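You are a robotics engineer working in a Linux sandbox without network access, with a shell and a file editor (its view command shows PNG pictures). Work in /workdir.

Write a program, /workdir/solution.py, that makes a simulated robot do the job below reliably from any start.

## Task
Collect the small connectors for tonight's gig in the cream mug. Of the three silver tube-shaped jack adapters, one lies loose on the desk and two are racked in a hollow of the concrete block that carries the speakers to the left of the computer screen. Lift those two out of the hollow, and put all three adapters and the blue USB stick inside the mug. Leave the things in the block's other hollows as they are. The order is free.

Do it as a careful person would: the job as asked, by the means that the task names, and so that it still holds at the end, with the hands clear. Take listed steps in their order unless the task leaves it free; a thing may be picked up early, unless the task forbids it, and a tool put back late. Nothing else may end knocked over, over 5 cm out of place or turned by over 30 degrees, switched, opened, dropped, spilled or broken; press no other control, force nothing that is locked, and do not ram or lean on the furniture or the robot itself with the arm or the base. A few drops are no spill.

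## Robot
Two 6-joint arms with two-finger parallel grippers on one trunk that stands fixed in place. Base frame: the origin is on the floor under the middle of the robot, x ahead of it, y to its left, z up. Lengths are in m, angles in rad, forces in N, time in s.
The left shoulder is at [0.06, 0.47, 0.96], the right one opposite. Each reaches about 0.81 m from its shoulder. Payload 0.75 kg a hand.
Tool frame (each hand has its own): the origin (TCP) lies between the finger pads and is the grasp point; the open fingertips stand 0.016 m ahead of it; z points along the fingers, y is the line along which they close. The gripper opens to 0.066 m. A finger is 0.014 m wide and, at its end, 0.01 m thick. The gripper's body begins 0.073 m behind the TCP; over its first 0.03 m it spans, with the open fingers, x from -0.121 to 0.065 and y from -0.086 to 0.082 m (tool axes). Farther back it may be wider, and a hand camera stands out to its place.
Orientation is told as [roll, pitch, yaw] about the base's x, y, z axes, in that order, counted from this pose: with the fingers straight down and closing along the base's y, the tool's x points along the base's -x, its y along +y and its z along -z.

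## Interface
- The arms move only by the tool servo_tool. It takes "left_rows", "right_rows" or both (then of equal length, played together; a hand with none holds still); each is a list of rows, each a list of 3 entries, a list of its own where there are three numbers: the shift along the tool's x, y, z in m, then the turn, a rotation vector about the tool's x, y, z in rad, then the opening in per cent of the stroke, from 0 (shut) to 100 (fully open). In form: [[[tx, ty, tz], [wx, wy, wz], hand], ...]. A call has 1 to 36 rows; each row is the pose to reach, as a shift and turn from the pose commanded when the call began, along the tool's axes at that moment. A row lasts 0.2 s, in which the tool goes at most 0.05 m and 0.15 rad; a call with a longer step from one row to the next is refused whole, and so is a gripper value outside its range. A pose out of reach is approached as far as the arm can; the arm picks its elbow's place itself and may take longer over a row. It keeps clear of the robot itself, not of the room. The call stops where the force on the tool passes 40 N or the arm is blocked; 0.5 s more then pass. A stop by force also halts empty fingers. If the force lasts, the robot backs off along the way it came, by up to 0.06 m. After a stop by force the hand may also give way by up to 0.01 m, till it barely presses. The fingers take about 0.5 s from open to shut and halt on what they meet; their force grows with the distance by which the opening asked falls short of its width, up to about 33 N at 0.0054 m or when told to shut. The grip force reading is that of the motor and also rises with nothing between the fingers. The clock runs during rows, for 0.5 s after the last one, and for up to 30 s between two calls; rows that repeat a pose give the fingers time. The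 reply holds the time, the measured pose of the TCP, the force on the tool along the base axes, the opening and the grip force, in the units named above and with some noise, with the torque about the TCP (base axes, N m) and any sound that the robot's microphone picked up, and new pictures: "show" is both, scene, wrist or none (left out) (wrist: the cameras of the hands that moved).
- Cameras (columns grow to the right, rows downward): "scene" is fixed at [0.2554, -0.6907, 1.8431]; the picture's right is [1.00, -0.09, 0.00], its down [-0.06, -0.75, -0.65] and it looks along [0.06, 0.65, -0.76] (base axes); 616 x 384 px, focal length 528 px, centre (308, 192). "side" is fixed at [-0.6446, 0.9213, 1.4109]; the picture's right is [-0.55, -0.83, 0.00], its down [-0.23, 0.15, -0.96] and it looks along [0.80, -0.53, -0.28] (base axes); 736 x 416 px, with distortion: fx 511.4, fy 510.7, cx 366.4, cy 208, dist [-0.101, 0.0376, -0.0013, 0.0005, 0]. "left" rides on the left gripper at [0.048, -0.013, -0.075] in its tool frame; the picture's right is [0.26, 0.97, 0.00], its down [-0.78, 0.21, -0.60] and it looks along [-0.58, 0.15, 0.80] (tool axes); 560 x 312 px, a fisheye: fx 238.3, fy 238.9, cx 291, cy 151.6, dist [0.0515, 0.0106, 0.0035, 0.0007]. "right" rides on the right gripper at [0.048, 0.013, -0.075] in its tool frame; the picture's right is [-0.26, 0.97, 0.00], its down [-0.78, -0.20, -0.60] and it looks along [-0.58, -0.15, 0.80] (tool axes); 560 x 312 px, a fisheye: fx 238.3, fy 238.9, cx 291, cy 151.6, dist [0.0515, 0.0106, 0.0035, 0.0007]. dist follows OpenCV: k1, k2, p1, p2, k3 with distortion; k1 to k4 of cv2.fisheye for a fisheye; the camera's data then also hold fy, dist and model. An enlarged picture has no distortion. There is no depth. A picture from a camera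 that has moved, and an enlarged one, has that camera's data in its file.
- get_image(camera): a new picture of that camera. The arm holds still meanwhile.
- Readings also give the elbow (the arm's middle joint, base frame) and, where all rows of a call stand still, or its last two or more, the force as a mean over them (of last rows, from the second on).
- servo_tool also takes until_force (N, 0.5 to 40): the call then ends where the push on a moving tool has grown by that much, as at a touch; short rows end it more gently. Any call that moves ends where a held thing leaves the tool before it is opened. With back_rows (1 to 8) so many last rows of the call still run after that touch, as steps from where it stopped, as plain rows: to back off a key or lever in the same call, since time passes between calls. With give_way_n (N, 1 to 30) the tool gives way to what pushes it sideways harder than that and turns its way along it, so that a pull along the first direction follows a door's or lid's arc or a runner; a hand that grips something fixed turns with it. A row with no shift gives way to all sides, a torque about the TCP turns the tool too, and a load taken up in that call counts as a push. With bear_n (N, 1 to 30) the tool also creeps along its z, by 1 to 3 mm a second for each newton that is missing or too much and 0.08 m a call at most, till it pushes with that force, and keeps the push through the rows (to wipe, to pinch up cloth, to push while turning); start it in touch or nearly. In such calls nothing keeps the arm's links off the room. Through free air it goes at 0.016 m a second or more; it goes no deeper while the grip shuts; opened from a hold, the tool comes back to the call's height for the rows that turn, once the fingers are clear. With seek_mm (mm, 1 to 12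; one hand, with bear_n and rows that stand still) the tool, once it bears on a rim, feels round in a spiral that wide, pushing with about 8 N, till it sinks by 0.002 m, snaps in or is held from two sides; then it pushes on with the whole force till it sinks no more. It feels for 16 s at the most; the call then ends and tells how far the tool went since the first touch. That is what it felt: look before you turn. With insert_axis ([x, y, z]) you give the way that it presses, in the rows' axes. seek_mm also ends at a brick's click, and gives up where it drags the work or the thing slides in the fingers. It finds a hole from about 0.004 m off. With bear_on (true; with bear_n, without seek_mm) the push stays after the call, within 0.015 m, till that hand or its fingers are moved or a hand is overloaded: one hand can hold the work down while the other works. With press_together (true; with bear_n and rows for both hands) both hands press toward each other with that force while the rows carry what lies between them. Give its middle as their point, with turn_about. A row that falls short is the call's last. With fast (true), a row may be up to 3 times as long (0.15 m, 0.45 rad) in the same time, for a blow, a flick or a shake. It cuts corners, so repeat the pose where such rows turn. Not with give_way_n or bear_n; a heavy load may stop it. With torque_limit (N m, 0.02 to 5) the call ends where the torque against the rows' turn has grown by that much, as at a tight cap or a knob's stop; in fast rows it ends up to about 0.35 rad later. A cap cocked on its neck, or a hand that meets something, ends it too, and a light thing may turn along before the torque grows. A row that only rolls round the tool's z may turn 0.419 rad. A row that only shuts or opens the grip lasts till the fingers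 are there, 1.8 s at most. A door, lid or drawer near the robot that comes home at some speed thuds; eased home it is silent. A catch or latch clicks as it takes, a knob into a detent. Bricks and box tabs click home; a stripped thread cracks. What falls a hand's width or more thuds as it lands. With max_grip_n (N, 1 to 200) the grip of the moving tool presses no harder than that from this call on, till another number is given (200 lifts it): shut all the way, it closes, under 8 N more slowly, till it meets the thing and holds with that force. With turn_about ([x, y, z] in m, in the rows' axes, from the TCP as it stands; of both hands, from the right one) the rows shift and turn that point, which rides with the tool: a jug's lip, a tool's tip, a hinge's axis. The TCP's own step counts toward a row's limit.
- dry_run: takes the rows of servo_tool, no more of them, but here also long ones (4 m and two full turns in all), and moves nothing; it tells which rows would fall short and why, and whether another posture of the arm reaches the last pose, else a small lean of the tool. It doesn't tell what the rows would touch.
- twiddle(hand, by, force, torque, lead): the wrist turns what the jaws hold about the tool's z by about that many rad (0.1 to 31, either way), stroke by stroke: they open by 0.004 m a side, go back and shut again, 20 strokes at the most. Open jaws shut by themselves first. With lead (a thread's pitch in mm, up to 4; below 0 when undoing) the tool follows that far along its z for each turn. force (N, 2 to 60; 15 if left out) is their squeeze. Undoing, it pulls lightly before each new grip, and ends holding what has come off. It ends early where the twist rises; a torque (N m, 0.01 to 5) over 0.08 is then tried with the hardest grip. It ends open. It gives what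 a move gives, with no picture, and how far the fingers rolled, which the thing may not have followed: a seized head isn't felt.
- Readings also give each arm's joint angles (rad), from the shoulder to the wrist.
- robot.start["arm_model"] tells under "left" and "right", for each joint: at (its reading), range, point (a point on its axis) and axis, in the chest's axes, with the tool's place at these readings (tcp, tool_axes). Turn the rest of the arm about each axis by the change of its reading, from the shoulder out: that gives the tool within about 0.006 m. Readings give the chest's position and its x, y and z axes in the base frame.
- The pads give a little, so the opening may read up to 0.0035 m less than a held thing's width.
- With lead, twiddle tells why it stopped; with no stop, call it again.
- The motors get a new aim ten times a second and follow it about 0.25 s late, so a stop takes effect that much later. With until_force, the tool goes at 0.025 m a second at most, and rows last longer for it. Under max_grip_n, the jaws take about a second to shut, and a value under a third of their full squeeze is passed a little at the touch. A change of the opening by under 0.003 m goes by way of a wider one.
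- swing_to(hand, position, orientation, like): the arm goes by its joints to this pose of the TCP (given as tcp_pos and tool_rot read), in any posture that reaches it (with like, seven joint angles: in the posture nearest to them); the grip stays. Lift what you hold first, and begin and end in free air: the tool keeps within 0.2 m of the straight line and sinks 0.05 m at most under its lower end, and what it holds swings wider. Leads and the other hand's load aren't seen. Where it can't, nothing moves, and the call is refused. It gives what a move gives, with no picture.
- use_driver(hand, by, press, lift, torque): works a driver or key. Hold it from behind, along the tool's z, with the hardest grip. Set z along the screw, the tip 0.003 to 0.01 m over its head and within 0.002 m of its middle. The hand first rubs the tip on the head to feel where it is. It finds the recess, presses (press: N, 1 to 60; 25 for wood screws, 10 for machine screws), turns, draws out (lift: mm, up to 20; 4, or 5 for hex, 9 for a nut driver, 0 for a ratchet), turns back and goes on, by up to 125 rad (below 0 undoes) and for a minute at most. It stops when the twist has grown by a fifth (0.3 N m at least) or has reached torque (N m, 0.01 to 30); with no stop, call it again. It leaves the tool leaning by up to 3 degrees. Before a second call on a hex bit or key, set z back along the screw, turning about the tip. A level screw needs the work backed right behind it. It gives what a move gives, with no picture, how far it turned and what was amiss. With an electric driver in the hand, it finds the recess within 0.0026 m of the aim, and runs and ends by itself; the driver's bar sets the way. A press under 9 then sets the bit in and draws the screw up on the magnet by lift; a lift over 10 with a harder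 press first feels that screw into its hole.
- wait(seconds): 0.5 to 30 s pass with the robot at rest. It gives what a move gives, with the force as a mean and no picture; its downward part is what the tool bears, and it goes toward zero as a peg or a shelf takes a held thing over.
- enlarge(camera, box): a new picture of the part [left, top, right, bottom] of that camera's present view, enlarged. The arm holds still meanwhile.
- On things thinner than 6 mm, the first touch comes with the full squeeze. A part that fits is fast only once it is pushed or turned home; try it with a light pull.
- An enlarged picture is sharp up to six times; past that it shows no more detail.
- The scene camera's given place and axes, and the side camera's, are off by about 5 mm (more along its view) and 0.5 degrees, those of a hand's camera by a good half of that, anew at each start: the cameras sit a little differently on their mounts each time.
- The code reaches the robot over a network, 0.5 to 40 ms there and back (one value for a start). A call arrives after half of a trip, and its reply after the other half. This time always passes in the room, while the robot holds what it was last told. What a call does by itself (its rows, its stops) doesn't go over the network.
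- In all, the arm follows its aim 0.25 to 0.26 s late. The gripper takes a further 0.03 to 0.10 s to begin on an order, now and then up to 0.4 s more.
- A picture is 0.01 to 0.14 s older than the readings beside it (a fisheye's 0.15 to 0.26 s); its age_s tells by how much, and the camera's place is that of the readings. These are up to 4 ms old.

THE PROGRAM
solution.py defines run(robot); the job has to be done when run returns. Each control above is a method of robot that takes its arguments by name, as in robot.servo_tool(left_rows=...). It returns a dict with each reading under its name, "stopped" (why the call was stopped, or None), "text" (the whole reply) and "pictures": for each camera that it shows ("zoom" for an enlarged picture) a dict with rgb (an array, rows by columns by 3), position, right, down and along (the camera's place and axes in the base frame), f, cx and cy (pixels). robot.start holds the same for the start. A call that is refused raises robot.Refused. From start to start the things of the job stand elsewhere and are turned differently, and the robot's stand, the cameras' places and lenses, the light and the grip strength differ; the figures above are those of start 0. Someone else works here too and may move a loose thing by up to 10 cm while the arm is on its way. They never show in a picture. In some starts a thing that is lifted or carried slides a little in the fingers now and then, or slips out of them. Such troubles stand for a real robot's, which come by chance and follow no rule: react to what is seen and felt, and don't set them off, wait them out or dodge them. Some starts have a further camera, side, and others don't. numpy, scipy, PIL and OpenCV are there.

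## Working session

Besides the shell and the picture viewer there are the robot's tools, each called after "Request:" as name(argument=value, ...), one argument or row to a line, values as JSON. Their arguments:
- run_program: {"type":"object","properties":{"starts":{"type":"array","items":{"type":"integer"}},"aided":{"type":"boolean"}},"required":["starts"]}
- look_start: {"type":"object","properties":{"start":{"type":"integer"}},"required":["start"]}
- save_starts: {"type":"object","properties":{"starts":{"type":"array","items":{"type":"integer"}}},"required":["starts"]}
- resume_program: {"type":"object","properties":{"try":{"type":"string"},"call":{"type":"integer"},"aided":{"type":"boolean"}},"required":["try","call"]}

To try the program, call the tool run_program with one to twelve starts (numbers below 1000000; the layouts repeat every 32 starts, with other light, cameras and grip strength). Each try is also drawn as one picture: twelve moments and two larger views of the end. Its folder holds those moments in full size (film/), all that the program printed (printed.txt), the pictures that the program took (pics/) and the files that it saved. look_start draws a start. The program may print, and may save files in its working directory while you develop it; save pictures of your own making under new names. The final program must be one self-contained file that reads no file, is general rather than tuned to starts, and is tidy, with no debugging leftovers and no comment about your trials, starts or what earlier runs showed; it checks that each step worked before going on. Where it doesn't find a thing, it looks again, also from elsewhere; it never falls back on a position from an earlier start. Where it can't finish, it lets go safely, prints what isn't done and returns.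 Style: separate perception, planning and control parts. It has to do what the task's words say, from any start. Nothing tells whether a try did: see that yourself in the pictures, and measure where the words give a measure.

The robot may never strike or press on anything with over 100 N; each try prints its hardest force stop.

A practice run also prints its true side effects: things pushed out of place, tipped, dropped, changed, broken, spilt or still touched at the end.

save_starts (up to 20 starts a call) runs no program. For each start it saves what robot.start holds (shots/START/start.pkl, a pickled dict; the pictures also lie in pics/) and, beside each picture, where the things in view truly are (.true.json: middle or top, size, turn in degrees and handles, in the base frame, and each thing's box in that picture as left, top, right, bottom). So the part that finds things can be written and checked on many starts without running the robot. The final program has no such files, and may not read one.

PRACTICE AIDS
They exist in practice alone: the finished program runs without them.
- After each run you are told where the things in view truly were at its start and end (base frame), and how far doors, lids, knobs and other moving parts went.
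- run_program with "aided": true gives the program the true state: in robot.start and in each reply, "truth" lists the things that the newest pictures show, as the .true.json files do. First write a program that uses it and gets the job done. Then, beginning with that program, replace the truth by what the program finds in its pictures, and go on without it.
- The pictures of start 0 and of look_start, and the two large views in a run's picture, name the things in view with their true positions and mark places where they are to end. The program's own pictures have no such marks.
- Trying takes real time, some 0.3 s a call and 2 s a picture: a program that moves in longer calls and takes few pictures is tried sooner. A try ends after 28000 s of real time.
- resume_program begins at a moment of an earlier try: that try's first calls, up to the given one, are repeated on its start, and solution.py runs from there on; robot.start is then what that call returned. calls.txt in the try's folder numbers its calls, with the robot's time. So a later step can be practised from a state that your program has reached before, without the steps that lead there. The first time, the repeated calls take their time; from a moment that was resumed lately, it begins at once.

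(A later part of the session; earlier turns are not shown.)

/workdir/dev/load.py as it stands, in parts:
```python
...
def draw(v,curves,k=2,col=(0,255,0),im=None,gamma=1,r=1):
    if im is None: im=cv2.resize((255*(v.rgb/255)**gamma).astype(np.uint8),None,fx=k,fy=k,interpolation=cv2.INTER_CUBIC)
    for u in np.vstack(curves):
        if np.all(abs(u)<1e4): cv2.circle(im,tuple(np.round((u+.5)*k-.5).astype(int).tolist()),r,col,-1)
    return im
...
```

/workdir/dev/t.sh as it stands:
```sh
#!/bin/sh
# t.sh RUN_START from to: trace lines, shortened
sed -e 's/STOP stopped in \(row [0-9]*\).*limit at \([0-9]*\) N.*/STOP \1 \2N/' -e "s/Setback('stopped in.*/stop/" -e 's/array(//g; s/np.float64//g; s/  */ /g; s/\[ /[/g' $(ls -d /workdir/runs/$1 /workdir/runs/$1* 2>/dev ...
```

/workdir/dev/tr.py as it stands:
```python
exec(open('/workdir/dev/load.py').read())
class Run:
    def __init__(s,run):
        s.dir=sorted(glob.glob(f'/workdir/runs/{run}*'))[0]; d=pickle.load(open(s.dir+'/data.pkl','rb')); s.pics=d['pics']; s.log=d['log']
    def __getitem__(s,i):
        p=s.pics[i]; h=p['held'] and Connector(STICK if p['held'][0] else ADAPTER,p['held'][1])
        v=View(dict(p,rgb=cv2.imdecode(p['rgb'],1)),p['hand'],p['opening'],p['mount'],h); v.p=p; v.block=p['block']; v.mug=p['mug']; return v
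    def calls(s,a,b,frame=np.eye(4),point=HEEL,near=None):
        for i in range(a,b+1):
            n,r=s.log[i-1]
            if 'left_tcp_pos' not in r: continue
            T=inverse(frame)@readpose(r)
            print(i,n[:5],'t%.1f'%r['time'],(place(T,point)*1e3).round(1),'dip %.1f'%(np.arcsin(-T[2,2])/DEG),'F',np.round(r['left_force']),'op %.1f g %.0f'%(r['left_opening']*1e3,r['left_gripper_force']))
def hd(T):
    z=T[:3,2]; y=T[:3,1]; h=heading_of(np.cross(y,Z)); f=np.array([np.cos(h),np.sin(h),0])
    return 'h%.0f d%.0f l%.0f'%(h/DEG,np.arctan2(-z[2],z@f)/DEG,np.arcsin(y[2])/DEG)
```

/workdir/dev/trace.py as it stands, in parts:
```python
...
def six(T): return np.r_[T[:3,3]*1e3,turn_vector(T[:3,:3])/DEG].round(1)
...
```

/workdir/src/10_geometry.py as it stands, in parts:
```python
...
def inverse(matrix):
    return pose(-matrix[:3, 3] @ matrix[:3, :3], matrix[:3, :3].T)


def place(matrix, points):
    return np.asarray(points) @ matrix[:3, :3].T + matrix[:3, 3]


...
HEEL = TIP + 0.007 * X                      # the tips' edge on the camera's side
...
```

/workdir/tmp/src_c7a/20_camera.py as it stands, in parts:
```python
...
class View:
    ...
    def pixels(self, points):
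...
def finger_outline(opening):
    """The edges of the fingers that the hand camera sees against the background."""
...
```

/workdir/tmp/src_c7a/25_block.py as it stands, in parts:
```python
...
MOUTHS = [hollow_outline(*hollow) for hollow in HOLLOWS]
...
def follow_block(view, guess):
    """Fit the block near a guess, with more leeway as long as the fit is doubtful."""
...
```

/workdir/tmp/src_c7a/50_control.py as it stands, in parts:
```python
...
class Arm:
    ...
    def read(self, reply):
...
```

Request:
run_program(
  starts=[167,169,170,172,173,174,175,178],
  aided=true,
)

```text
start 167: the program ran to its end; ended at 378 s after 204 calls; force stops 0; side effects: none; picture: runs/036_start167/film.png
truly, at the start (base frame, m): jack adapter middle [0.642, 0.283, 1.0], turned -58.0 degrees; mug middle [0.4, -0.062, 0.847], turned 56.0 degrees; jack adapter middle [0.664, 0.25, 1.0], turned -60.0 degrees; jack adapter middle [0.474, 0.13, 0.806], turned -90.0 degrees; usb stick middle [0.546, 0.07, 0.804], turned -90.0 degrees; ctrl key middle [0.44, -0.289, 0.807], slid to -0.0 (shut 0.0, open 0.002); fn key middle [0.439, -0.313, 0.807], slid to -0.0 (shut 0.0, open 0.002); shift key middle [0.458, -0.299, 0.809], slid to -0.0 (shut 0.0, open 0.002); caps key middle [0.476, -0.295, 0.81], slid to -0.0 (shut 0.0, open 0.002); alt key middle [0.439, -0.336, 0.807], slid to -0.0 (shut 0.0, open 0.002); z key middle [0.457, -0.329, 0.809], slid to -0.0 (shut 0.0, open 0.002); tab key middle [0.494, -0.293, 0.812], slid to -0.0 (shut 0.0, open 0.002); a key middle [0.475, -0.321, 0.81], slid to -0.0 (shut 0.0, open 0.002); x key middle [0.456, -0.348, 0.809], slid to -0.0 (shut 0.0, open 0.002); tick key middle [0.512, -0.289, 0.814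], slid to -0.0 (shut 0.0, open 0.002); q key middle [0.493, -0.316, 0.812], slid to -0.0 (shut 0.0, open 0.002)
truly, at the end (base frame, m): jack adapter middle [0.387, -0.093, 0.815], turned 82.0 degrees; mug middle [0.4, -0.062, 0.847], turned 56.0 degrees; jack adapter middle [0.391, -0.078, 0.818], turned -16.0 degrees; usb stick middle [0.386, -0.069, 0.823], turned 23.0 degrees; recorder new button middle [0.56, 0.296, 0.875], slid to -0.0 (shut 0.0, open 0.002); recorder check button middle [0.564, 0.278, 0.875], slid to -0.0 (shut 0.0, open 0.002); recorder power button middle [0.556, 0.314, 0.875], slid to -0.0 (shut 0.0, open 0.002); recorder play button middle [0.568, 0.26, 0.875], slid to -0.0 (shut 0.0, open 0.002); recorder record button middle [0.572, 0.242, 0.875], slid to -0.0 (shut 0.0, open 0.002); portable recorder middle [0.588, 0.283, 0.848], turned -78.0 degrees; pocket tuner middle [0.711, 0.176, 1.013], turned -59.0 degrees; left key middle [0.433, -0.561, 0.807], slid to -0.0 (shut 0.0, open 0.002); down key middle [0.432, -0.58, 0.807], slid to -0.0 (shut 0.0, open 0.002); ctrl key middle [0.433, -0.529, 0.807], slid to -0.0 (shut 0.0, open 0.002); right key middle [0.432, -0.599, 0.807], slid to -0.0 (shut 0.0, open 0.002); menu key middle [0.434, -0.499, 0.807], slid to -0.0 (shut 0.0, open 0.002)
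truly, parts that move: ctrl key slides from 0 (shut) to 2 (open) mm: -0 at the start, -0 to -0 on the way, -0 at the end; fn key slides from 0 (shut) to 2 (open) mm: -0 at the start, -0 to -0 on the way, -0 at the end; shift key slides from 0 (shut) to 2 (open) mm: -0 at the start, -0 to -0 on the way, -0 at the end; caps key slides from 0 (shut) to 2 (open) mm: -0 at the start, -0 to -0 on the way, -0 at the end; alt key slides from 0 (shut) to 2 (open) mm: -0 at the start, -0 to -0 on the way, -0 at the end; z key slides from 0 (shut) to 2 (open) mm: -0 at the start, -0 to -0 on the way, -0 at the end; tab key slides from 0 (shut) to 2 (open) mm: -0 at the start, -0 to -0 on the way, -0 at the end; a key slides from 0 (shut) to 2 (open) mm: -0 at the start, -0 to -0 on the way, -0 at the end
A jack adapter is in the mug.
A jack adapter is in the mug.
A jack adapter is in the mug.
A USB stick is in the mug.
All four connectors are in the mug.
calls 204 pics 58 cpu 63

start 169: the program ran to its end; ended at 417 s after 219 calls; force stops 0; side effects: none; picture: runs/036_start169/film.png
truly, at the start (base frame, m): jack adapter middle [0.692, 0.333, 1.0], turned -58.0 degrees; mug middle [0.485, 0.039, 0.847], turned -140.0 degrees; jack adapter middle [0.714, 0.3, 1.0], turned -60.0 degrees; jack adapter middle [0.524, 0.18, 0.806], turned -90.0 degrees; usb stick middle [0.596, 0.12, 0.804], turned -90.0 degrees; ctrl key middle [0.49, -0.239, 0.807], slid to -0.0 (shut 0.0, open 0.002); fn key middle [0.489, -0.263, 0.807], slid to -0.0 (shut 0.0, open 0.002); shift key middle [0.508, -0.249, 0.809], slid to -0.0 (shut 0.0, open 0.002); piano a 2 key middle [0.442, -0.117, 0.73], turned to -0.0 degrees (shut 0.0, open 3.0); piano g 2 key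 middle [0.442, -0.092, 0.73], turned to -0.0 degrees (shut 0.0, open 3.0); piano b 2 key middle [0.441, -0.14, 0.73], turned to -0.0 degrees (shut 0.0, open 3.0); alt key middle [0.489, -0.286, 0.807], slid to -0.0 (shut 0.0, open 0.002); piano f 2 key middle [0.441, -0.069, 0.73], turned to -0.0 degrees (shut 0.0, open 3.0); piano c 3 key middle [0.442, -0.163, 0.73], turned to -0.0 degrees (shut 0.0, open 3.0); caps key middle [0.526, -0.245, 0.81], slid to -0.0 (shut 0.0, open 0.002); piano e 2 key middle [0.442, -0.046, 0.73], turned to -0.0 degrees (shut 0.0, open 3.0)
truly, at the end (base frame, m): jack adapter middle [0.511, 0.036, 0.814], turned 137.0 degrees; mug middle [0.485, 0.039, 0.847], turned -139.0 degrees; jack adapter middle [0.484, 0.046, 0.812], turned -158.0 degrees; jack adapter middle [0.509, 0.064, 0.815], turned -135.0 degrees; usb stick middle [0.503, 0.05, 0.822], turned -95.0 degrees; recorder play button middle [0.618, 0.31, 0.875], slid to -0.0 (shut 0.0, open 0.002); recorder check button middle [0.614, 0.328, 0.875], slid to -0.0 (shut 0.0, open 0.002); recorder record button middle [0.622, 0.292, 0.875], slid to -0.0 (shut 0.0, open 0.002); recorder new button middle [0.61, 0.346, 0.875], slid to -0.0 (shut 0.0, open 0.002); recorder power button middle [0.606, 0.364, 0.875], slid to -0.0 (shut 0.0, open 0.002); portable recorder middle [0.638, 0.333, 0.848], turned -78.0 degrees; pocket tuner middle [0.761, 0.226, 1.013], turned -59.0 degrees; piano c 2 key middle [0.442, 0.002, 0.73], turned to -0.0 degrees (shut 0.0, open 3.0); right key middle [0.482, -0.549, 0.807], slid to -0.0 (shut 0.0, open 0.002); down key middle [0.482, -0.53, 0.807], slid to -0.0 (shut 0.0, open 0.002); pad 0 key middle [0.481, -0.581, 0.807], slid to -0.0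 (shut 0.0, open 0.002)
truly, parts that move: ctrl key slides from 0 (shut) to 2 (open) mm: -0 at the start, -0 to -0 on the way, -0 at the end; fn key slides from 0 (shut) to 2 (open) mm: -0 at the start, -0 to -0 on the way, -0 at the end; shift key slides from 0 (shut) to 2 (open) mm: -0 at the start, -0 to -0 on the way, -0 at the end; piano a 2 key turns from 0 (shut) to 3 (open) degrees: -0 at the start, -0 to -0 on the way, -0 at the end; piano g 2 key turns from 0 (shut) to 3 (open) degrees: -0 at the start, -0 to -0 on the way, -0 at the end; piano b 2 key turns from 0 (shut) to 3 (open) degrees: -0 at the start, -0 to -0 on the way, -0 at the end; alt key slides from 0 (shut) to 2 (open) mm: -0 at the start, -0 to -0 on the way, -0 at the end; piano f 2 key turns from 0 (shut) to 3 (open) degrees: -0 at the start, -0 to -0 on the way, -0 at the end
A jack adapter is in the mug.
A jack adapter is in the mug.
Setback: the jack adapter is not where it was
A jack adapter is in the mug.
A USB stick is in the mug.
All four connectors are in the mug.
calls 219 pics 63 cpu 76

start 170: the program ran to its end; ended at 378 s after 214 calls; force stops 0; side effects: none; picture: runs/036_start170/film.png
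truly, at the start (base frame, m): jack adapter middle [0.642, 0.283, 1.0], turned -58.0 degrees; mug middle [0.428, 0.01, 0.847], turned -62.0 degrees; jack adapter middle [0.664, 0.25, 1.0], turned -60.0 degrees; jack adapter middle [0.474, 0.13, 0.806], turned -90.0 degrees; usb stick middle [0.546, 0.07, 0.804], turned -90.0 degrees; ctrl key middle [0.44, -0.289, 0.807], slid to -0.0 (shut 0.0, open 0.002); piano f 2 key middle [0.391, -0.119, 0.73], turned to -0.0 degrees (shut 0.0, open 3.0); piano e 2 key middle [0.392, -0.097, 0.73], turned to -0.0 degrees (shut 0.0, open 3.0); piano g 2 key middle [0.392, -0.143, 0.73], turned to -0.0 degrees (shut 0.0, open 3.0); piano d 2 key middle [0.393, -0.072, 0.731], turned to -0.0 degrees (shut 0.0, open 3.0); piano a 2 key middle [0.392, -0.167, 0.73], turned to -0.0 degrees (shut 0.0, open 3.0); piano c 2 key middle [0.392, -0.048, 0.73], turned to -0.0 degrees (shut 0.0, open 3.0); piano b 2 key middle [0.391, -0.191, 0.73], turned to -0.0 degrees (shut 0.0, open 3.0); fn key middle [0.439, -0.313, 0.807], slid to -0.0 (shut 0.0, open 0.002); shift key middle [0.458, -0.299, 0.809], slid to -0.0 (shut 0.0, open 0.002); piano c 3 key middle [0.392, -0.213, 0.73], turned to -0.0 degrees (shut 0.0, open 3.0)
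truly, at the end (base frame, m): jack adapter middle [0.413, 0.031, 0.812], turned -89.0 degrees; mug middle [0.428, 0.01, 0.847], turned -62.0 degrees; jack adapter middle [0.423, 0.042, 0.813], turned 78.0 degrees; jack adapter middle [0.423, 0.021, 0.816], turned 26.0 degrees; usb stick middle [0.422, 0.026, 0.826], turned -122.0 degrees; recorder new button middle [0.56, 0.296, 0.875], slid to -0.0 (shut 0.0, open 0.002); recorder power button middle [0.556, 0.314, 0.875], slid to -0.0 (shut 0.0, open 0.002); recorder check button middle [0.564, 0.278, 0.875], slid to -0.0 (shut 0.0, open 0.002); recorder play button middle [0.568, 0.26, 0.875], slid to -0.0 (shut 0.0, open 0.002); recorder record button middle [0.572, 0.242, 0.875], slid to -0.0 (shut 0.0, open 0.002); portable recorder middle [0.588, 0.283, 0.848], turned -78.0 degrees; pocket tuner middle [0.711, 0.176, 1.013], turned -59.0 degrees; left key middle [0.433, -0.561, 0.807], slid to -0.0 (shut 0.0, open 0.002); down key middle [0.432, -0.58, 0.807], slid to -0.0 (shut 0.0, open 0.002); ctrl key middle [0.433, -0.529, 0.807], slid to -0.0 (shut 0.0, open 0.002); right key middle [0.432, -0.599, 0.807], slid to -0.0 (shut 0.0, open 0.002)
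truly, parts that move: ctrl key slides from 0 (shut) to 2 (open) mm: -0 at the start, -0 to -0 on the way, -0 at the end; piano f 2 key turns from 0 (shut) to 3 (open) degrees: -0 at the start, -0 to -0 on the way, -0 at the end; piano e 2 key turns from 0 (shut) to 3 (open) degrees: -0 at the start, -0 to -0 on the way, -0 at the end; piano g 2 key turns from 0 (shut) to 3 (open) degrees: -0 at the start, -0 to -0 on the way, -0 at the end; piano d 2 key turns from 0 (shut) to 3 (open) degrees: -0 at the start, -0 to -0 on the way, -0 at the end; piano a 2 key turns from 0 (shut) to 3 (open) degrees: -0 at the start, -0 to -0 on the way, -0 at the end; piano c 2 key turns from 0 (shut) to 3 (open) degrees: -0 at the start, -0 to -0 on the way, -0 at the end; piano b 2 key turns from 0 (shut) to 3 (open) degrees: -0 at the start, -0 to -0 on the way, -0 at the end
A jack adapter is in the mug.
A jack adapter is in the mug.
A jack adapter is in the mug.
A USB stick is in the mug.
All four connectors are in the mug.
calls 214 pics 57 cpu 60

start 172: the program ran to its end; ended at 387 s after 210 calls; force stops 0; side effects: none; picture: runs/036_start172/film.png
truly, at the start (base frame, m): jack adapter middle [0.692, 0.283, 1.0], turned -58.0 degrees; mug middle [0.456, -0.052, 0.847], turned -32.0 degrees; jack adapter middle [0.714, 0.25, 1.0], turned -60.0 degrees; jack adapter middle [0.524, 0.13, 0.806], turned -90.0 degrees; usb stick middle [0.596, 0.07, 0.804], turned -90.0 degrees; ctrl key middle [0.49, -0.289, 0.807], slid to -0.0 (shut 0.0, open 0.002); fn key middle [0.489, -0.313, 0.807], slid to -0.0 (shut 0.0, open 0.002); shift key middle [0.508, -0.299, 0.809], slid to -0.0 (shut 0.0, open 0.002); alt key middle [0.489, -0.336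, 0.807], slid to -0.0 (shut 0.0, open 0.002); caps key middle [0.526, -0.295, 0.81], slid to -0.0 (shut 0.0, open 0.002); z key middle [0.507, -0.329, 0.809], slid to -0.0 (shut 0.0, open 0.002); piano a 2 key middle [0.442, -0.167, 0.73], turned to -0.0 degrees (shut 0.0, open 3.0); piano b 2 key middle [0.441, -0.19, 0.73], turned to -0.0 degrees (shut 0.0, open 3.0); piano g 2 key middle [0.442, -0.142, 0.73], turned to -0.0 degrees (shut 0.0, open 3.0); tab key middle [0.544, -0.293, 0.812], slid to -0.0 (shut 0.0, open 0.002); a key middle [0.525, -0.321, 0.81], slid to -0.0 (shut 0.0, open 0.002)
truly, at the end (base frame, m): jack adapter middle [0.46, -0.039, 0.814], turned -160.0 degrees; mug middle [0.456, -0.052, 0.847], turned -32.0 degrees; jack adapter middle [0.435, -0.048, 0.812], turned -85.0 degrees; jack adapter middle [0.441, -0.05, 0.817], turned 47.0 degrees; usb stick middle [0.441, -0.036, 0.821], turned -149.0 degrees; recorder new button middle [0.61, 0.296, 0.875], slid to -0.0 (shut 0.0, open 0.002); recorder power button middle [0.606, 0.314, 0.875], slid to -0.0 (shut 0.0, open 0.002); recorder check button middle [0.614, 0.278, 0.875], slid to -0.0 (shut 0.0, open 0.002); recorder play button middle [0.618, 0.26, 0.875], slid to -0.0 (shut 0.0, open 0.002); recorder record button middle [0.622, 0.242, 0.875], slid to -0.0 (shut 0.0, open 0.002); portable recorder middle [0.638, 0.283, 0.848], turned -78.0 degrees; pocket tuner middle [0.761, 0.176, 1.013], turned -59.0 degrees; left key middle [0.483, -0.561, 0.807], slid to -0.0 (shut 0.0, open 0.002); ctrl key middle [0.484, -0.529, 0.807], slid to -0.0 (shut 0.0, open 0.002); down key middle [0.482, -0.58, 0.807], slid to -0.0 (shut 0.0, open 0.002); menu key middle [0.484, -0.499,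 0.807], slid to -0.0 (shut 0.0, open 0.002)
truly, parts that move: ctrl key slides from 0 (shut) to 2 (open) mm: -0 at the start, -0 to -0 on the way, -0 at the end; fn key slides from 0 (shut) to 2 (open) mm: -0 at the start, -0 to -0 on the way, -0 at the end; shift key slides from 0 (shut) to 2 (open) mm: -0 at the start, -0 to -0 on the way, -0 at the end; alt key slides from 0 (shut) to 2 (open) mm: -0 at the start, -0 to -0 on the way, -0 at the end; caps key slides from 0 (shut) to 2 (open) mm: -0 at the start, -0 to -0 on the way, -0 at the end; z key slides from 0 (shut) to 2 (open) mm: -0 at the start, -0 to -0 on the way, -0 at the end; piano a 2 key turns from 0 (shut) to 3 (open) degrees: -0 at the start, -0 to -0 on the way, -0 at the end; piano b 2 key turns from 0 (shut) to 3 (open) degrees: -0 at the start, -0 to -0 on the way, -0 at the end
A jack adapter is in the mug.
A jack adapter is in the mug.
A jack adapter is in the mug.
A USB stick is in the mug.
All four connectors are in the mug.
calls 210 pics 55 cpu 58

start 173: the program ran to its end; ended at 396 s after 214 calls; force stops 0; side effects: none; picture: runs/036_start173/film.png
truly, at the start (base frame, m): jack adapter middle [0.642, 0.283, 1.0], turned -58.0 degrees; mug middle [0.456, -0.02, 0.847], turned 177.0 degrees; jack adapter middle [0.664, 0.25, 1.0], turned -60.0 degrees; jack adapter middle [0.474, 0.13, 0.806], turned -90.0 degrees; usb stick middle [0.546, 0.07, 0.804], turned -90.0 degrees; ctrl key middle [0.44, -0.289, 0.807], slid to -0.0 (shut 0.0, open 0.002); piano f 2 key middle [0.391, -0.119, 0.73], turned to -0.0 degrees (shut 0.0, open 3.0); piano e 2 key middle [0.392, -0.096, 0.73], turned to -0.0 degrees (shut 0.0, open 3.0); piano g 2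 key middle [0.392, -0.142, 0.73], turned to -0.0 degrees (shut 0.0, open 3.0); piano d 2 key middle [0.393, -0.072, 0.731], turned to -0.0 degrees (shut 0.0, open 3.0); piano a 2 key middle [0.392, -0.167, 0.73], turned to -0.0 degrees (shut 0.0, open 3.0); piano c 2 key middle [0.392, -0.048, 0.73], turned to -0.0 degrees (shut 0.0, open 3.0); piano b 2 key middle [0.391, -0.19, 0.73], turned to -0.0 degrees (shut 0.0, open 3.0); fn key middle [0.439, -0.313, 0.807], slid to -0.0 (shut 0.0, open 0.002); shift key middle [0.458, -0.299, 0.809], slid to -0.0 (shut 0.0, open 0.002); piano c 3 key middle [0.392, -0.213, 0.73], turned to -0.0 degrees (shut 0.0, open 3.0)
truly, at the end (base frame, m): jack adapter middle [0.476, -0.022, 0.812], turned -91.0 degrees; mug middle [0.456, -0.02, 0.847], turned 177.0 degrees; jack adapter middle [0.483, -0.006, 0.813], turned -118.0 degrees; jack adapter middle [0.491, -0.021, 0.817], turned -15.0 degrees; usb stick middle [0.476, -0.02, 0.825], turned -125.0 degrees; recorder new button middle [0.56, 0.296, 0.875], slid to -0.0 (shut 0.0, open 0.002); recorder power button middle [0.556, 0.314, 0.875], slid to -0.0 (shut 0.0, open 0.002); recorder check button middle [0.564, 0.278, 0.875], slid to -0.0 (shut 0.0, open 0.002); recorder play button middle [0.568, 0.26, 0.875], slid to -0.0 (shut 0.0, open 0.002); recorder record button middle [0.572, 0.242, 0.875], slid to -0.0 (shut 0.0, open 0.002); portable recorder middle [0.588, 0.283, 0.848], turned -78.0 degrees; pocket tuner middle [0.711, 0.176, 1.013], turned -59.0 degrees; left key middle [0.433, -0.561, 0.807], slid to -0.0 (shut 0.0, open 0.002); down key middle [0.432, -0.58, 0.807], slid to -0.0 (shut 0.0, open 0.002); ctrl key middle [0.434, -0.529, 0.807], slid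 to -0.0 (shut 0.0, open 0.002); right key middle [0.432, -0.599, 0.807], slid to -0.0 (shut 0.0, open 0.002)
truly, parts that move: ctrl key slides from 0 (shut) to 2 (open) mm: -0 at the start, -0 to -0 on the way, -0 at the end; piano f 2 key turns from 0 (shut) to 3 (open) degrees: -0 at the start, -0 to -0 on the way, -0 at the end; piano e 2 key turns from 0 (shut) to 3 (open) degrees: -0 at the start, -0 to -0 on the way, -0 at the end; piano g 2 key turns from 0 (shut) to 3 (open) degrees: -0 at the start, -0 to -0 on the way, -0 at the end; piano d 2 key turns from 0 (shut) to 3 (open) degrees: -0 at the start, -0 to -0 on the way, -0 at the end; piano a 2 key turns from 0 (shut) to 3 (open) degrees: -0 at the start, -0 to -0 on the way, -0 at the end; piano c 2 key turns from 0 (shut) to 3 (open) degrees: -0 at the start, -0 to -0 on the way, -0 at the end; piano b 2 key turns from 0 (shut) to 3 (open) degrees: -0 at the start, -0 to -0 on the way, -0 at the end
A jack adapter is in the mug.
A jack adapter is in the mug.
A jack adapter is in the mug.
A USB stick is in the mug.
All four connectors are in the mug.
calls 214 pics 55 cpu 62

start 174: the program ran to its end; ended at 459 s after 251 calls; force stops 1, the hardest at 40 N; side effects: none; picture: runs/036_start174/film.png
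truly, at the start (base frame, m): jack adapter middle [0.642, 0.283, 1.0], turned -58.0 degrees; mug middle [0.409, -0.044, 0.847], turned -131.0 degrees; jack adapter middle [0.664, 0.25, 1.0], turned -60.0 degrees; jack adapter middle [0.474, 0.13, 0.806], turned -90.0 degrees; usb stick middle [0.546, 0.07, 0.804], turned -90.0 degrees; ctrl key middle [0.44, -0.289, 0.807], slid to -0.0 (shut 0.0, open 0.002); shift key middle [0.458, -0.299, 0.809], slid to -0.0 (shut 0.0, open 0.002); caps key middle [0.476, -0.295, 0.81], slid to -0.0 (shut 0.0, open 0.002); tab key middle [0.494, -0.293, 0.812], slid to -0.0 (shut 0.0, open 0.002); interface mute button middle [0.574, -0.165, 0.836], slid to -0.0 (shut 0.0, open 0.002); piano g 2 key middle [0.392, -0.143, 0.73], turned to -0.0 degrees (shut 0.0, open 3.0); piano a 2 key middle [0.392, -0.167, 0.73], turned to -0.0 degrees (shut 0.0, open 3.0); interface link button middle [0.575, -0.129, 0.836], slid to -0.0 (shut 0.0, open 0.002); piano f 2 key middle [0.391, -0.119, 0.73], turned to -0.0 degrees (shut 0.0, open 3.0); piano b 2 key middle [0.391, -0.191, 0.73], turned to -0.0 degrees (shut 0.0, open 3.0); tick key middle [0.512, -0.289, 0.814], slid to -0.0 (shut 0.0, open 0.002)
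truly, at the end (base frame, m): jack adapter middle [0.438, -0.022, 0.813], turned 29.0 degrees; mug middle [0.409, -0.044, 0.847], turned -131.0 degrees; jack adapter middle [0.415, -0.036, 0.812], turned 108.0 degrees; jack adapter middle [0.436, -0.03, 0.818], turned 163.0 degrees; usb stick middle [0.409, -0.032, 0.826], turned 131.0 degrees; recorder new button middle [0.56, 0.296, 0.875], slid to -0.0 (shut 0.0, open 0.002); recorder check button middle [0.564, 0.278, 0.875], slid to -0.0 (shut 0.0, open 0.002); recorder power button middle [0.556, 0.314, 0.875], slid to -0.0 (shut 0.0, open 0.002); recorder play button middle [0.568, 0.26, 0.875], slid to -0.0 (shut 0.0, open 0.002); recorder record button middle [0.572, 0.242, 0.875], slid to -0.0 (shut 0.0, open 0.002); portable recorder middle [0.588, 0.283, 0.848], turned -78.0 degrees; pocket tuner middle [0.711, 0.176, 1.013], turned -59.0 degrees; left key middle [0.433, -0.561, 0.807], slid to -0.0 (shut 0.0, open 0.002); down key middle [0.432, -0.58, 0.807], slid to -0.0 (shut 0.0, open 0.002); ctrl key middle [0.433, -0.529, 0.807], slid to -0.0 (shut 0.0, open 0.002); right key middle [0.432, -0.599, 0.807], slid to -0.0 (shut 0.0, open 0.002)
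truly, parts that move: ctrl key slides from 0 (shut) to 2 (open) mm: -0 at the start, -0 to -0 on the way, -0 at the end; shift key slides from 0 (shut) to 2 (open) mm: -0 at the start, -0 to -0 on the way, -0 at the end; caps key slides from 0 (shut) to 2 (open) mm: -0 at the start, -0 to -0 on the way, -0 at the end; tab key slides from 0 (shut) to 2 (open) mm: -0 at the start, -0 to -0 on the way, -0 at the end; interface mute button slides from 0 (shut) to 2 (open) mm: -0 at the start, -0 to -0 on the way, -0 at the end; piano g 2 key turns from 0 (shut) to 3 (open) degrees: -0 at the start, -0 to -0 on the way, -0 at the end; piano a 2 key turns from 0 (shut) to 3 (open) degrees: -0 at the start, -0 to -0 on the way, -0 at the end; interface link button slides from 0 (shut) to 2 (open) mm: -0 at the start, -0 to -0 on the way, -0 at the end
A jack adapter is in the mug.
Setback: stopped in row 6 (left hand): the force on the tool passed its limit at 40 N (the readings are from after the stop); the commanded pose is now the measured one
A jack adapter is in the mug.
A jack adapter is in the mug.
A USB stick is in the mug.
All four connectors are in the mug.
calls 251 pics 72 cpu 85

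start 175: the program ran to its end; ended at 374 s after 209 calls; force stops 0; side effects: none; picture: runs/036_start175/film.png
truly, at the start (base frame, m): jack adapter middle [0.642, 0.283, 1.0], turned -58.0 degrees; mug middle [0.393, 0.007, 0.847], turned -74.0 degrees; jack adapter middle [0.664, 0.25, 1.0], turned -60.0 degrees; jack adapter middle [0.474, 0.13, 0.806], turned -90.0 degrees; usb stick middle [0.546, 0.07, 0.804], turned -90.0 degrees; floor lamp switch middle [0.585, 0.93, 0.991], turned to 24.0 degrees (shut 0.0, open 24.0); piano d 2 key middle [0.393, -0.072, 0.731], turned to -0.0 degrees (shut 0.0, open 3.0); piano e 2 key middle [0.392, -0.097, 0.73], turned to -0.0 degrees (shut 0.0, open 3.0); piano c 2 key middle [0.392, -0.048, 0.73], turned to -0.0 degrees (shut 0.0, open 3.0); piano f 2 key middle [0.391, -0.119, 0.73], turned to -0.0 degrees (shut 0.0, open 3.0); piano g 2 key middle [0.392, -0.143, 0.73], turned to -0.0 degrees (shut 0.0, open 3.0); piano a 2 key middle [0.392, -0.167, 0.73], turned to -0.0 degrees (shut 0.0, open 3.0); ctrl key middle [0.44, -0.289, 0.807], slid to -0.0 (shut 0.0, open 0.002); piano b 2 key middle [0.391, -0.191, 0.73], turned to -0.0 degrees (shut 0.0, open 3.0); interface link button middle [0.575, -0.129, 0.836], slid to -0.0 (shut 0.0, open 0.002); piano c 3 key middle [0.392, -0.213, 0.73], turned to -0.0 degrees (shut 0.0, open 3.0)
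truly, at the end (base frame, m): jack adapter middle [0.383, 0.033, 0.812], turned -4.0 degrees; mug middle [0.393, 0.007, 0.847], turned -74.0 degrees; jack adapter middle [0.405, 0.029, 0.812], turned -170.0 degrees; jack adapter middle [0.394, 0.002, 0.831], turned 96.0 degrees; usb stick middle [0.387, 0.035, 0.821], turned -87.0 degrees; recorder new button middle [0.56, 0.296, 0.875], slid to -0.0 (shut 0.0, open 0.002); recorder power button middle [0.556, 0.314, 0.875], slid to -0.0 (shut 0.0, open 0.002); recorder check button middle [0.564, 0.278, 0.875], slid to -0.0 (shut 0.0, open 0.002); recorder play button middle [0.568, 0.26, 0.875], slid to -0.0 (shut 0.0, open 0.002); recorder record button middle [0.572, 0.242, 0.875], slid to -0.0 (shut 0.0, open 0.002); portable recorder middle [0.588, 0.283, 0.848], turned -78.0 degrees; pocket tuner middle [0.711, 0.176, 1.013], turned -59.0 degrees; left key middle [0.433, -0.561, 0.807], slid to -0.0 (shut 0.0, open 0.002); down key middle [0.432, -0.58, 0.807], slid to -0.0 (shut 0.0, open 0.002); ctrl key middle [0.433, -0.529, 0.807], slid to -0.0 (shut 0.0, open 0.002); right key middle [0.432, -0.599, 0.807], slid to -0.0 (shut 0.0, open 0.002)
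truly, parts that move: floor lamp switch turns from 0 (shut) to 24 (open) degrees: 24 at the start, 24 to 24 on the way, 24 at the end; piano d 2 key turns from 0 (shut) to 3 (open) degrees: -0 at the start, -0 to -0 on the way, -0 at the end; piano e 2 key turns from 0 (shut) to 3 (open) degrees: -0 at the start, -0 to -0 on the way, -0 at the end; piano c 2 key turns from 0 (shut) to 3 (open) degrees: -0 at the start, -0 to -0 on the way, -0 at the end; piano f 2 key turns from 0 (shut) to 3 (open) degrees: -0 at the start, -0 to -0 on the way, -0 at the end; piano g 2 key turns from 0 (shut) to 3 (open) degrees: -0 at the start, -0 to -0 on the way, -0 at the end; piano a 2 key turns from 0 (shut) to 3 (open) degrees: -0 at the start, -0 to -0 on the way, -0 at the end; ctrl key slides from 0 (shut) to 2 (open) mm: -0 at the start, -0 to -0 on the way, -0 at the end
A jack adapter is in the mug.
A jack adapter is in the mug.
A jack adapter is in the mug.
A USB stick is in the mug.
All four connectors are in the mug.
calls 209 pics 56 cpu 58

start 178: the program ran to its end; ended at 380 s after 198 calls; force stops 0; side effects: none; picture: runs/036_start178/film.png
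truly, at the start (base frame, m): jack adapter middle [0.642, 0.333, 1.0], turned -58.0 degrees; mug middle [0.417, 0.019, 0.847], turned 95.0 degrees; jack adapter middle [0.664, 0.3, 1.0], turned -60.0 degrees; jack adapter middle [0.474, 0.18, 0.806], turned -90.0 degrees; usb stick middle [0.546, 0.12, 0.804], turned -90.0 degrees; ctrl key middle [0.44, -0.239, 0.807], slid to -0.0 (shut 0.0, open 0.002); fn key middle [0.439, -0.263, 0.807], slid to -0.0 (shut 0.0, open 0.002); shift key middle [0.458, -0.249, 0.809], slid to -0.0 (shut 0.0, open 0.002); alt key middle [0.439, -0.286, 0.807], slid to -0.0 (shut 0.0, open 0.002); caps key middle [0.476, -0.245, 0.81], slid to -0.0 (shut 0.0, open 0.002); z key middle [0.457, -0.279, 0.809], slid to -0.0 (shut 0.0, open 0.002); piano a 2 key middle [0.392, -0.117, 0.73], turned to -0.0 degrees (shut 0.0, open 3.0); piano b 2 key middle [0.391, -0.14, 0.73], turned to -0.0 degrees (shut 0.0, open 3.0); piano g 2 key middle [0.392, -0.092, 0.73], turned to -0.0 degrees (shut 0.0, open 3.0); tab key middle [0.494, -0.243, 0.812], slid to -0.0 (shut 0.0, open 0.002); a key middle [0.475, -0.271, 0.81], slid to -0.0 (shut 0.0, open 0.002)
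truly, at the end (base frame, m): mug middle [0.417, 0.019, 0.847], turned 95.0 degrees; jack adapter middle [0.424, -0.019, 0.831], turned 18.0 degrees; jack adapter middle [0.424, 0.01, 0.817], turned -176.0 degrees; usb stick middle [0.413, 0.003, 0.822], turned -89.0 degrees; recorder record button middle [0.572, 0.292, 0.875], slid to -0.0 (shut 0.0, open 0.002); recorder play button middle [0.568, 0.31, 0.875], slid to -0.0 (shut 0.0, open 0.002); recorder check button middle [0.564, 0.328, 0.875], slid to -0.0 (shut 0.0, open 0.002); recorder new button middle [0.56, 0.346, 0.875], slid to -0.0 (shut 0.0, open 0.002); recorder power button middle [0.556, 0.364, 0.875], slid to -0.0 (shut 0.0, open 0.002); portable recorder middle [0.588, 0.333, 0.848], turned -78.0 degrees; pocket tuner middle [0.711, 0.226, 1.013], turned -59.0 degrees; right key middle [0.432, -0.549, 0.807], slid to -0.0 (shut 0.0, open 0.002); pad 0 key middle [0.431, -0.581, 0.807], slid to -0.0 (shut 0.0, open 0.002); down key middle [0.432, -0.53, 0.807], slid to -0.0 (shut 0.0, open 0.002); left key middle [0.433, -0.511, 0.807], slid to -0.0 (shut 0.0, open 0.002); pad dot key middle [0.43, -0.609, 0.807], slid to -0.0 (shut 0.0, open 0.002)
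truly, parts that move: ctrl key slides from 0 (shut) to 2 (open) mm: -0 at the start, -0 to -0 on the way, -0 at the end; fn key slides from 0 (shut) to 2 (open) mm: -0 at the start, -0 to -0 on the way, -0 at the end; shift key slides from 0 (shut) to 2 (open) mm: -0 at the start, -0 to -0 on the way, -0 at the end; alt key slides from 0 (shut) to 2 (open) mm: -0 at the start, -0 to -0 on the way, -0 at the end; caps key slides from 0 (shut) to 2 (open) mm: -0 at the start, -0 to -0 on the way, -0 at the end; z key slides from 0 (shut) to 2 (open) mm: -0 at the start, -0 to -0 on the way, -0 at the end; piano a 2 key turns from 0 (shut) to 3 (open) degrees: -0 at the start, -0 to -0 on the way, -0 at the end; piano b 2 key turns from 0 (shut) to 3 (open) degrees: -0 at the start, -0 to -0 on the way, -0 at the end
A jack adapter is in the mug.
A jack adapter is in the mug.
A jack adapter is in the mug.
A USB stick is in the mug.
All four connectors are in the mug.
calls 198 pics 58 cpu 71
```

```bash
cd /workdir; python3 dev/events.py 036 | cut -c1-220; dev/t.sh 036_start174 70 130 170 | head -40
```

```text
036_start167 in: jjju moves: 147:j[474 130]>[ 0 -6] | 110 SOUND ['heard: thud']
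036_start169 in: jjju moves: 123:j[524 180]>[-49 -49] | 59 SOUND ['heard: thud'] 124 jack adapter is not where it was')
036_start170 in: jjju moves: |
036_start172 in: jjju moves: | 60 SOUND ['heard: thud']
036_start173 in: jjju moves: |
036_start174 in: jjju moves: | 59 SOUND ['heard: thud'] 83 STOP stopped in row 6 (left hand): the for 84 stopped in row 6 (left hand): the force on
036_start175 in: jjju moves: 192:u[546  70]>[ 0 -6] |
036_start178 in: jjju moves: |
73 find_barrel_faces p25 0.69[1.5 19.8 6.3] 0.26[46.2 23.7 6.5] 0.22[99.9 -15.9 5.9] j[642 283 1000] y-58 t90 m[409 -44 847] y-131 t0 j[418 -32 813] y94 t90 j[474 130 806
73 plan_barrel_grasp p25 h0 d18 l0 heel [13.5 18.8 3.8] op 20 gap 2.7 0.7s
73 plan_barrel_grasp p25 h0 d18 l0 heel [13.5 18.8 3.8] op 20 gap 2.7 0.7s
73 take_barrel
82 steer p27 heel [-11.1 18.5 10. ] miss [0.9 -0.3 0.2] F [9. -6. 0.]
83 STOP row 6 40N
84 EXC in steer stop
87 fetch_racked
87 look_into_hollow
99 find_barrel_faces p34 0.71[2.1 19.8 6.5] 0.26[51.3 24.7 5.9] 0.22[93.3 -16.6 6.1] j[642 283 1000] y-58 t90 m[409 -44 847] y-131 t0 j[418 -32 813] y94 t90 j[474 130 806
99 plan_barrel_grasp p34 h0 d18 l0 heel [14.1 18.8 3.8] op 20 gap 2.7 0.6s
99 plan_barrel_grasp p34 h0 d18 l0 heel [14.1 18.8 3.8] op 20 gap 2.7 0.7s
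99 take_barrel
105 steer p36 heel [-12.2 17.9 9.6] miss [-0.2 -0.9 -0.2] F [4. -3. -1.]
109 steer p37 heel [14.2 19.9 11.3] miss [0.1 1.1 1.5] F [13. -11. -0.]
111 grip p37 op 11.6 held [7.8 0. 3.2 0.1 -108. 0.1] j[643 282 1000] y-63 t90 m[409 -44 847] y-131 t0 j[418 -32 813] y94 t90 j[474 130 806] y-90 t90 u[546 70 804] y-90 t9
111 deliver
115 plan_release p37 h-8 d60 l0 mid [4.6 -0.6 70.6] 0.5s
117 find_mug p38 ([426.1, -13.6, 802.6]), 0.63) 0.5s
117 sight_mug p38 mug [426.1 -13.6 802.6] held mid [-14.3 1.4 162.4] j[406 -26 968] y-102 t129 m[409 -44 847] y-131 t0 j[418 -32 813] y94 t90 j[474 130 806] y-90 t90 u[54
119 find_mug p39 ([427.4, -16.1, 803. ]), 0.55) 0.6s
119 sight_mug p39 mug [427.4 -16.1 803. ] held mid [4.5 1.7 123.8] j[427 -28 930] y-102 t129 m[409 -44 847] y-131 t0 j[418 -32 813] y94 t90 j[474 130 806] y-90 t90 u[546 
126 fetch_racked
126 look_into_hollow
```

```bash
cd /workdir && cat > tmp/m.py <<'E'
exec(open('dev/tr.py').read())
R=Run('036_start174'); B=R[27].block
R.calls(76,86,B); R.calls(102,111,R[36].block)
print(R.log[82][1]['stopped'], R.log[82][1]['left_ft_torque'])
for i in (82,83,84): print(R.log[i-1][1].get('truth',[])[:1])
E
python3 tmp/m.py; grep -n "^8[2-4]" runs/036_start174/calls.txt | cut -c1-300
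```

```text
76 servo t135.3 [-12.5  22.5   7.7] dip 18.0 F [-4.  3. -2.] op 20.1 g 0
77 servo t136.8 [-12.8  22.3   8.5] dip 18.0 F [ 1.  1. -2.] op 20.1 g 0
79 servo t138.5 [-11.8  19.7   9. ] dip 17.9 F [-5.  4. -4.] op 20.1 g 0
80 servo t140.0 [-11.5  18.5   8.8] dip 18.2 F [ 2. -1. -3.] op 20.1 g 0
81 servo t141.5 [-11.5  18.8  10. ] dip 18.1 F [ 9. -6.  0.] op 20.1 g 0
83 servo t143.2 [-3.7 18.9  8.2] dip 18.7 F [ 0. -1. -1.] op 25.5 g 0
84 swing t144.5 [-3.6 18.4  8.3] dip 18.7 F [ 0.  1. -2.] op 22.5 g 0
85 servo t146.0 [-9.3 16.9 10.4] dip 18.7 F [ 7. -6. -0.] op 19.6 g 0
86 servo t148.3 [-50.4  17.6  13.3] dip 18.7 F [ 6. -4.  1.] op 19.6 g 0
102 servo t171.0 [-12.7  21.8   8.5] dip 17.7 F [ 10. -10.   0.] op 19.7 g 0
104 servo t172.7 [-12.1  18.7   9.9] dip 18.1 F [ 4. -3. -1.] op 19.7 g 0
106 servo t174.8 [14.2 18.7 11. ] dip 18.1 F [ 3. -4. -2.] op 19.6 g 0
107 servo t176.3 [14.3 18.8 11. ] dip 18.0 F [ 8. -7. -0.] op 19.5 g 0
108 servo t177.8 [13.8 18.7  9.5] dip 17.8 F [ 13. -11.  -0.] op 19.6 g 0
110 servo t179.9 [14.  18.2  1.6] dip 18.0 F [-2.  1.  5.] op 19.7 g 0
111 servo t181.2 [14.1 18.3  1.5] dip 18.0 F [-7.  4.  4.] op 11.6 g 34
stopped in row 6 (left hand): the force on the tool passed its limit at 40 N (the readings are from after the stop); the commanded pose is now the measured one [0.07, 0.03, 0.12]
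[{'name': 'jack adapter', 'centre': [0.642, 0.283, 1.0], 'size': [0.013, 0.011, 0.048], 'yaw': -58.0, 'tilt': 90, 'foot_top_z': [0.994, 1.005]}]
[{'name': 'jack adapter', 'centre': [0.642, 0.283, 1.0], 'size': [0.013, 0.011, 0.048], 'yaw': -58.0, 'tilt': 90, 'foot_top_z': [0.994, 1.005]}]
[{'name': 'jack adapter', 'centre': [0.642, 0.283, 1.0], 'size': [0.013, 0.011, 0.048], 'yaw': -58.0, 'tilt': 90, 'foot_top_z': [0.994, 1.005]}]
82:82 141.5 s get_image
83:83 143.2 s servo_tool
84:84 144.5 s swing_to
```

```bash
cd /workdir && cat > tmp/m.py <<'E'
exec(open('dev/tr.py').read())
import os
n=0
for d in sorted(glob.glob('runs/0[23]*')):
    if not os.path.exists(d+'/trace.txt'): continue
    R=Run(os.path.basename(d)); L=[(i+1,nm,r) for i,(nm,r) in enumerate(R.log) if 'left_opening' in r]
    o=np.array([r['left_opening'] for _,_,r in L])*1e3; n+=len(o)
    for k in range(1,len(L)-2):
        if L[k][2].get('stopped') and 'force' in L[k][2]['stopped']: print(d[5:],L[k][0],'STOP',o[k-1:k+3].round(1),'g',L[k-1][2]['left_gripper_force'])
        elif abs(o[k-1]-o[k+1])<.8 and .9<o[k]-o[k-1]<9: print(d[5:],L[k][0],o[k-1:k+3].round(1))
print(n)
E
python3 tmp/m.py | head -70
```

```text
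020_start64 42 STOP [21.  23.7 23.7 21. ] g 0.0
020_start64 73 STOP [21.1 24.3 24.4 21.2] g 0.1
021_start65 37 STOP [20.4 22.5 27.6 20.5] g 0.1
021_start65 59 STOP [21.3 21.3 24.5 21.2] g 0.0
021_start65 60 [21.3 24.5 21.2 21.2]
021_start65 122 STOP [20.9 15.9 17.1 21.2] g 0.1
021_start66 43 STOP [20.4 20.4 23.4 21.1] g 0.0
021_start66 44 [20.4 23.4 21.1 21.1]
021_start66 65 STOP [20.9 22.7 23.6 20.8] g 0.0
021_start66 245 STOP [36.2 36.2 36.2 36.2] g 0.1
021_start66 326 STOP [36. 36. 36. 36.] g 0.0
021_start66 328 STOP [36. 36. 36. 36.] g 0.1
021_start66 363 STOP [35.9 35.9 35.9 35.9] g 0.1
021_start66 391 STOP [36.1 36.1 36.1 36.1] g 0.1
021_start66 393 STOP [36.1 36.1 36.1 36.1] g 0.1
021_start66 429 STOP [35.8 35.8 35.8 35.8] g 0.1
023_start65 60 STOP [0. 0. 0. 0.] g 17.9
023_start65 147 [0.  1.2 0.  0. ]
024_start68 237 STOP [0. 0. 0. 0.] g 22.7
027_start33 477 STOP [12. 12. 12. 12.] g 26.6
036_start174 83 STOP [20.1 25.5 22.5 19.6] g 0.0
6265
```

```bash
cd /workdir && cat src/25_block.py | sed -n 1,50p; cat > tmp/m.py <<'E'
exec(open('dev/tr.py').read())
R=Run('036_start174'); ims=[]
for i in (24,26,27,28,33,35,36,37):
    v=R[i]; B,m=follow_block(v,v.block); T=inverse(B)@v.hand
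    print(i,v.p['call'],round(m,2),six(B),'heel',(place(T,HEEL)*1e3).round(1),hd(T),round(v.opening*1e3,1))
    if i in (27,36):
        ims.append(draw(v,[v.pixels(place(B,m_)) for m_ in MOUTHS]+[v.pixels(place(v.hand,c)) for c in finger_outline(v.opening)],k=2)[:, 150:950])
cv2.imwrite('tmp/z.png',np.hstack(ims)[...,::-1])
for i in range(81,87):
    r=R.log[i-1][1]
    if 'left_force' in r: print(i,r['left_joint angles'])
E
python3 tmp/m.py
```

```text
# --- the block ---------------------------------------------------------------

MOUTHS = [hollow_outline(*hollow) for hollow in HOLLOWS]


def fit_block(view, guess, leeway):
    """The block's pose as this picture shows it, and the merit of the fit."""
    sight = place(inverse(guess), view.camera[:3, 3])
    cell = max(0.0015, leeway / 15)
    shifts = lattice([0], span(-leeway, leeway, cell), span(-leeway, leeway, cell))
    gap = max(cell * view.focal[0] / np.linalg.norm(sight), 1.5)
    trials = []
    for nearer, roll in lattice((-0.5, 0, 0.5), (-2, 0, 2)) * leeway if leeway > 0.01 else [(0, 0)]:
        trial = guess @ pose(nearer * unit(sight), turn(roll * X))
        curves = [view.pixels(place(trial, mouth[::2] + shifts[:, None])) for mouth in MOUTHS]
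        support = edge_support(view, curves, gap, rising_step)
        trials.append((support.max(), trial @ pose(shifts[support.argmax()])))
    guess = max(trials, key=lambda pair: pair[0])[1]

    def outline(view, change):
        return [view.pixels(place(guess @ nudge(change), mouth)) for mouth in MOUTHS]

    change, merit = fit_outline([view], outline, [leeway] * 3 + [3 * leeway] * 3,
                                (0.03, 0.03, 0.02, 0.014, 0.01, 0.007, 0.005, 0.004), rising_step)
    return guess @ nudge(change), merit


def follow_block(view, guess):
    """Fit the block near a guess, with more leeway as long as the fit is doubtful."""
    fits = []
    for leeway in (0.008, 0.015, 0.022, 0.03):
        fits.append(fit_block(view, guess, leeway))
        if fits[-1][1] > 0.8:
            break
    return max(fits, key=lambda fit: fit[1])


def find_block(view):
    """Search a picture for an upright face with the block's three hollows."""
    cell = 0.004
    across, up = span(*BLOCK_SIDES, cell), span(BLOCK_FOOT, BLOCK_TOP, cell)
    face = lattice([0], across, up)
    template = (in_hollow(face) < 0).reshape(len(across), len(up)).astype(np.float32)
    sideways, heights = span(-0.7, 0.7, cell), span(0.85, 1.2, cell)
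    brightness, guesses = np.log(view.smooth.sum(-1) + 40), []
    for heading, distance in itertools.product(span(-30, 60, 10) * DEG, 0.2 * 1.05 ** np.arange(28)):
        plane = level_pose(view.camera[:3, 3] * [1, 1, 0], heading) @ pose(distance * X)
        pixels = view.pixels(place(plane, lattice([0], sideways, heights))).reshape(len(sideways), -1, 2)
24 72 0.97 [632.6 269.9 993.6  -0.7  -0.5  32.1] heel [-59.3   1.   16.8] h0 d20 l0 66.2
26 78 0.94 [635.6 267.5 995.1  -1.   -0.5  32.2] heel [-12.8  22.3   8.5] h-0 d18 l-0 20.1
27 82 0.95 [635.1 267.4 995.   -1.2  -0.5  32.2] heel [-11.1  18.5  10. ] h0 d18 l-0 20.1
28 89 0.95 [629.7 273.3 991.2  -0.4  -0.6  32.3] heel [-129.1   -6.9   54.7] h0 d25 l-1 19.6
33 98 0.95 [633.  269.7 994.   -0.9  -0.6  32.2] heel [-57.1   0.6  17.4] h0 d20 l0 65.9
35 103 0.94 [635.5 267.  995.   -1.1  -0.3  32. ] heel [-12.7  21.8   8.5] h0 d18 l-0 19.7
36 105 0.94 [635.2 267.7 995.3  -1.2  -0.3  32. ] heel [-12.2  17.9   9.6] h-0 d18 l0 19.7
37 109 0.91 [635.9 265.7 993.4  -1.6  -0.4  32.1] heel [14.2 19.9 11.3] h-1 d18 l0 19.6
81 [0.663, 0.546, 0.0, 1.393, -1.382, 1.141, 1.873]
83 [0.649, 0.56, 0.0, 1.367, -1.367, 1.138, 1.855]
84 [0.649, 0.56, 0.0, 1.367, -1.368, 1.134, 1.857]
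85 [0.66, 0.555, 0.0, 1.367, -1.363, 1.145, 1.857]
86 [0.74, 0.506, 0.0, 1.443, -1.354, 1.21, 1.906]
```

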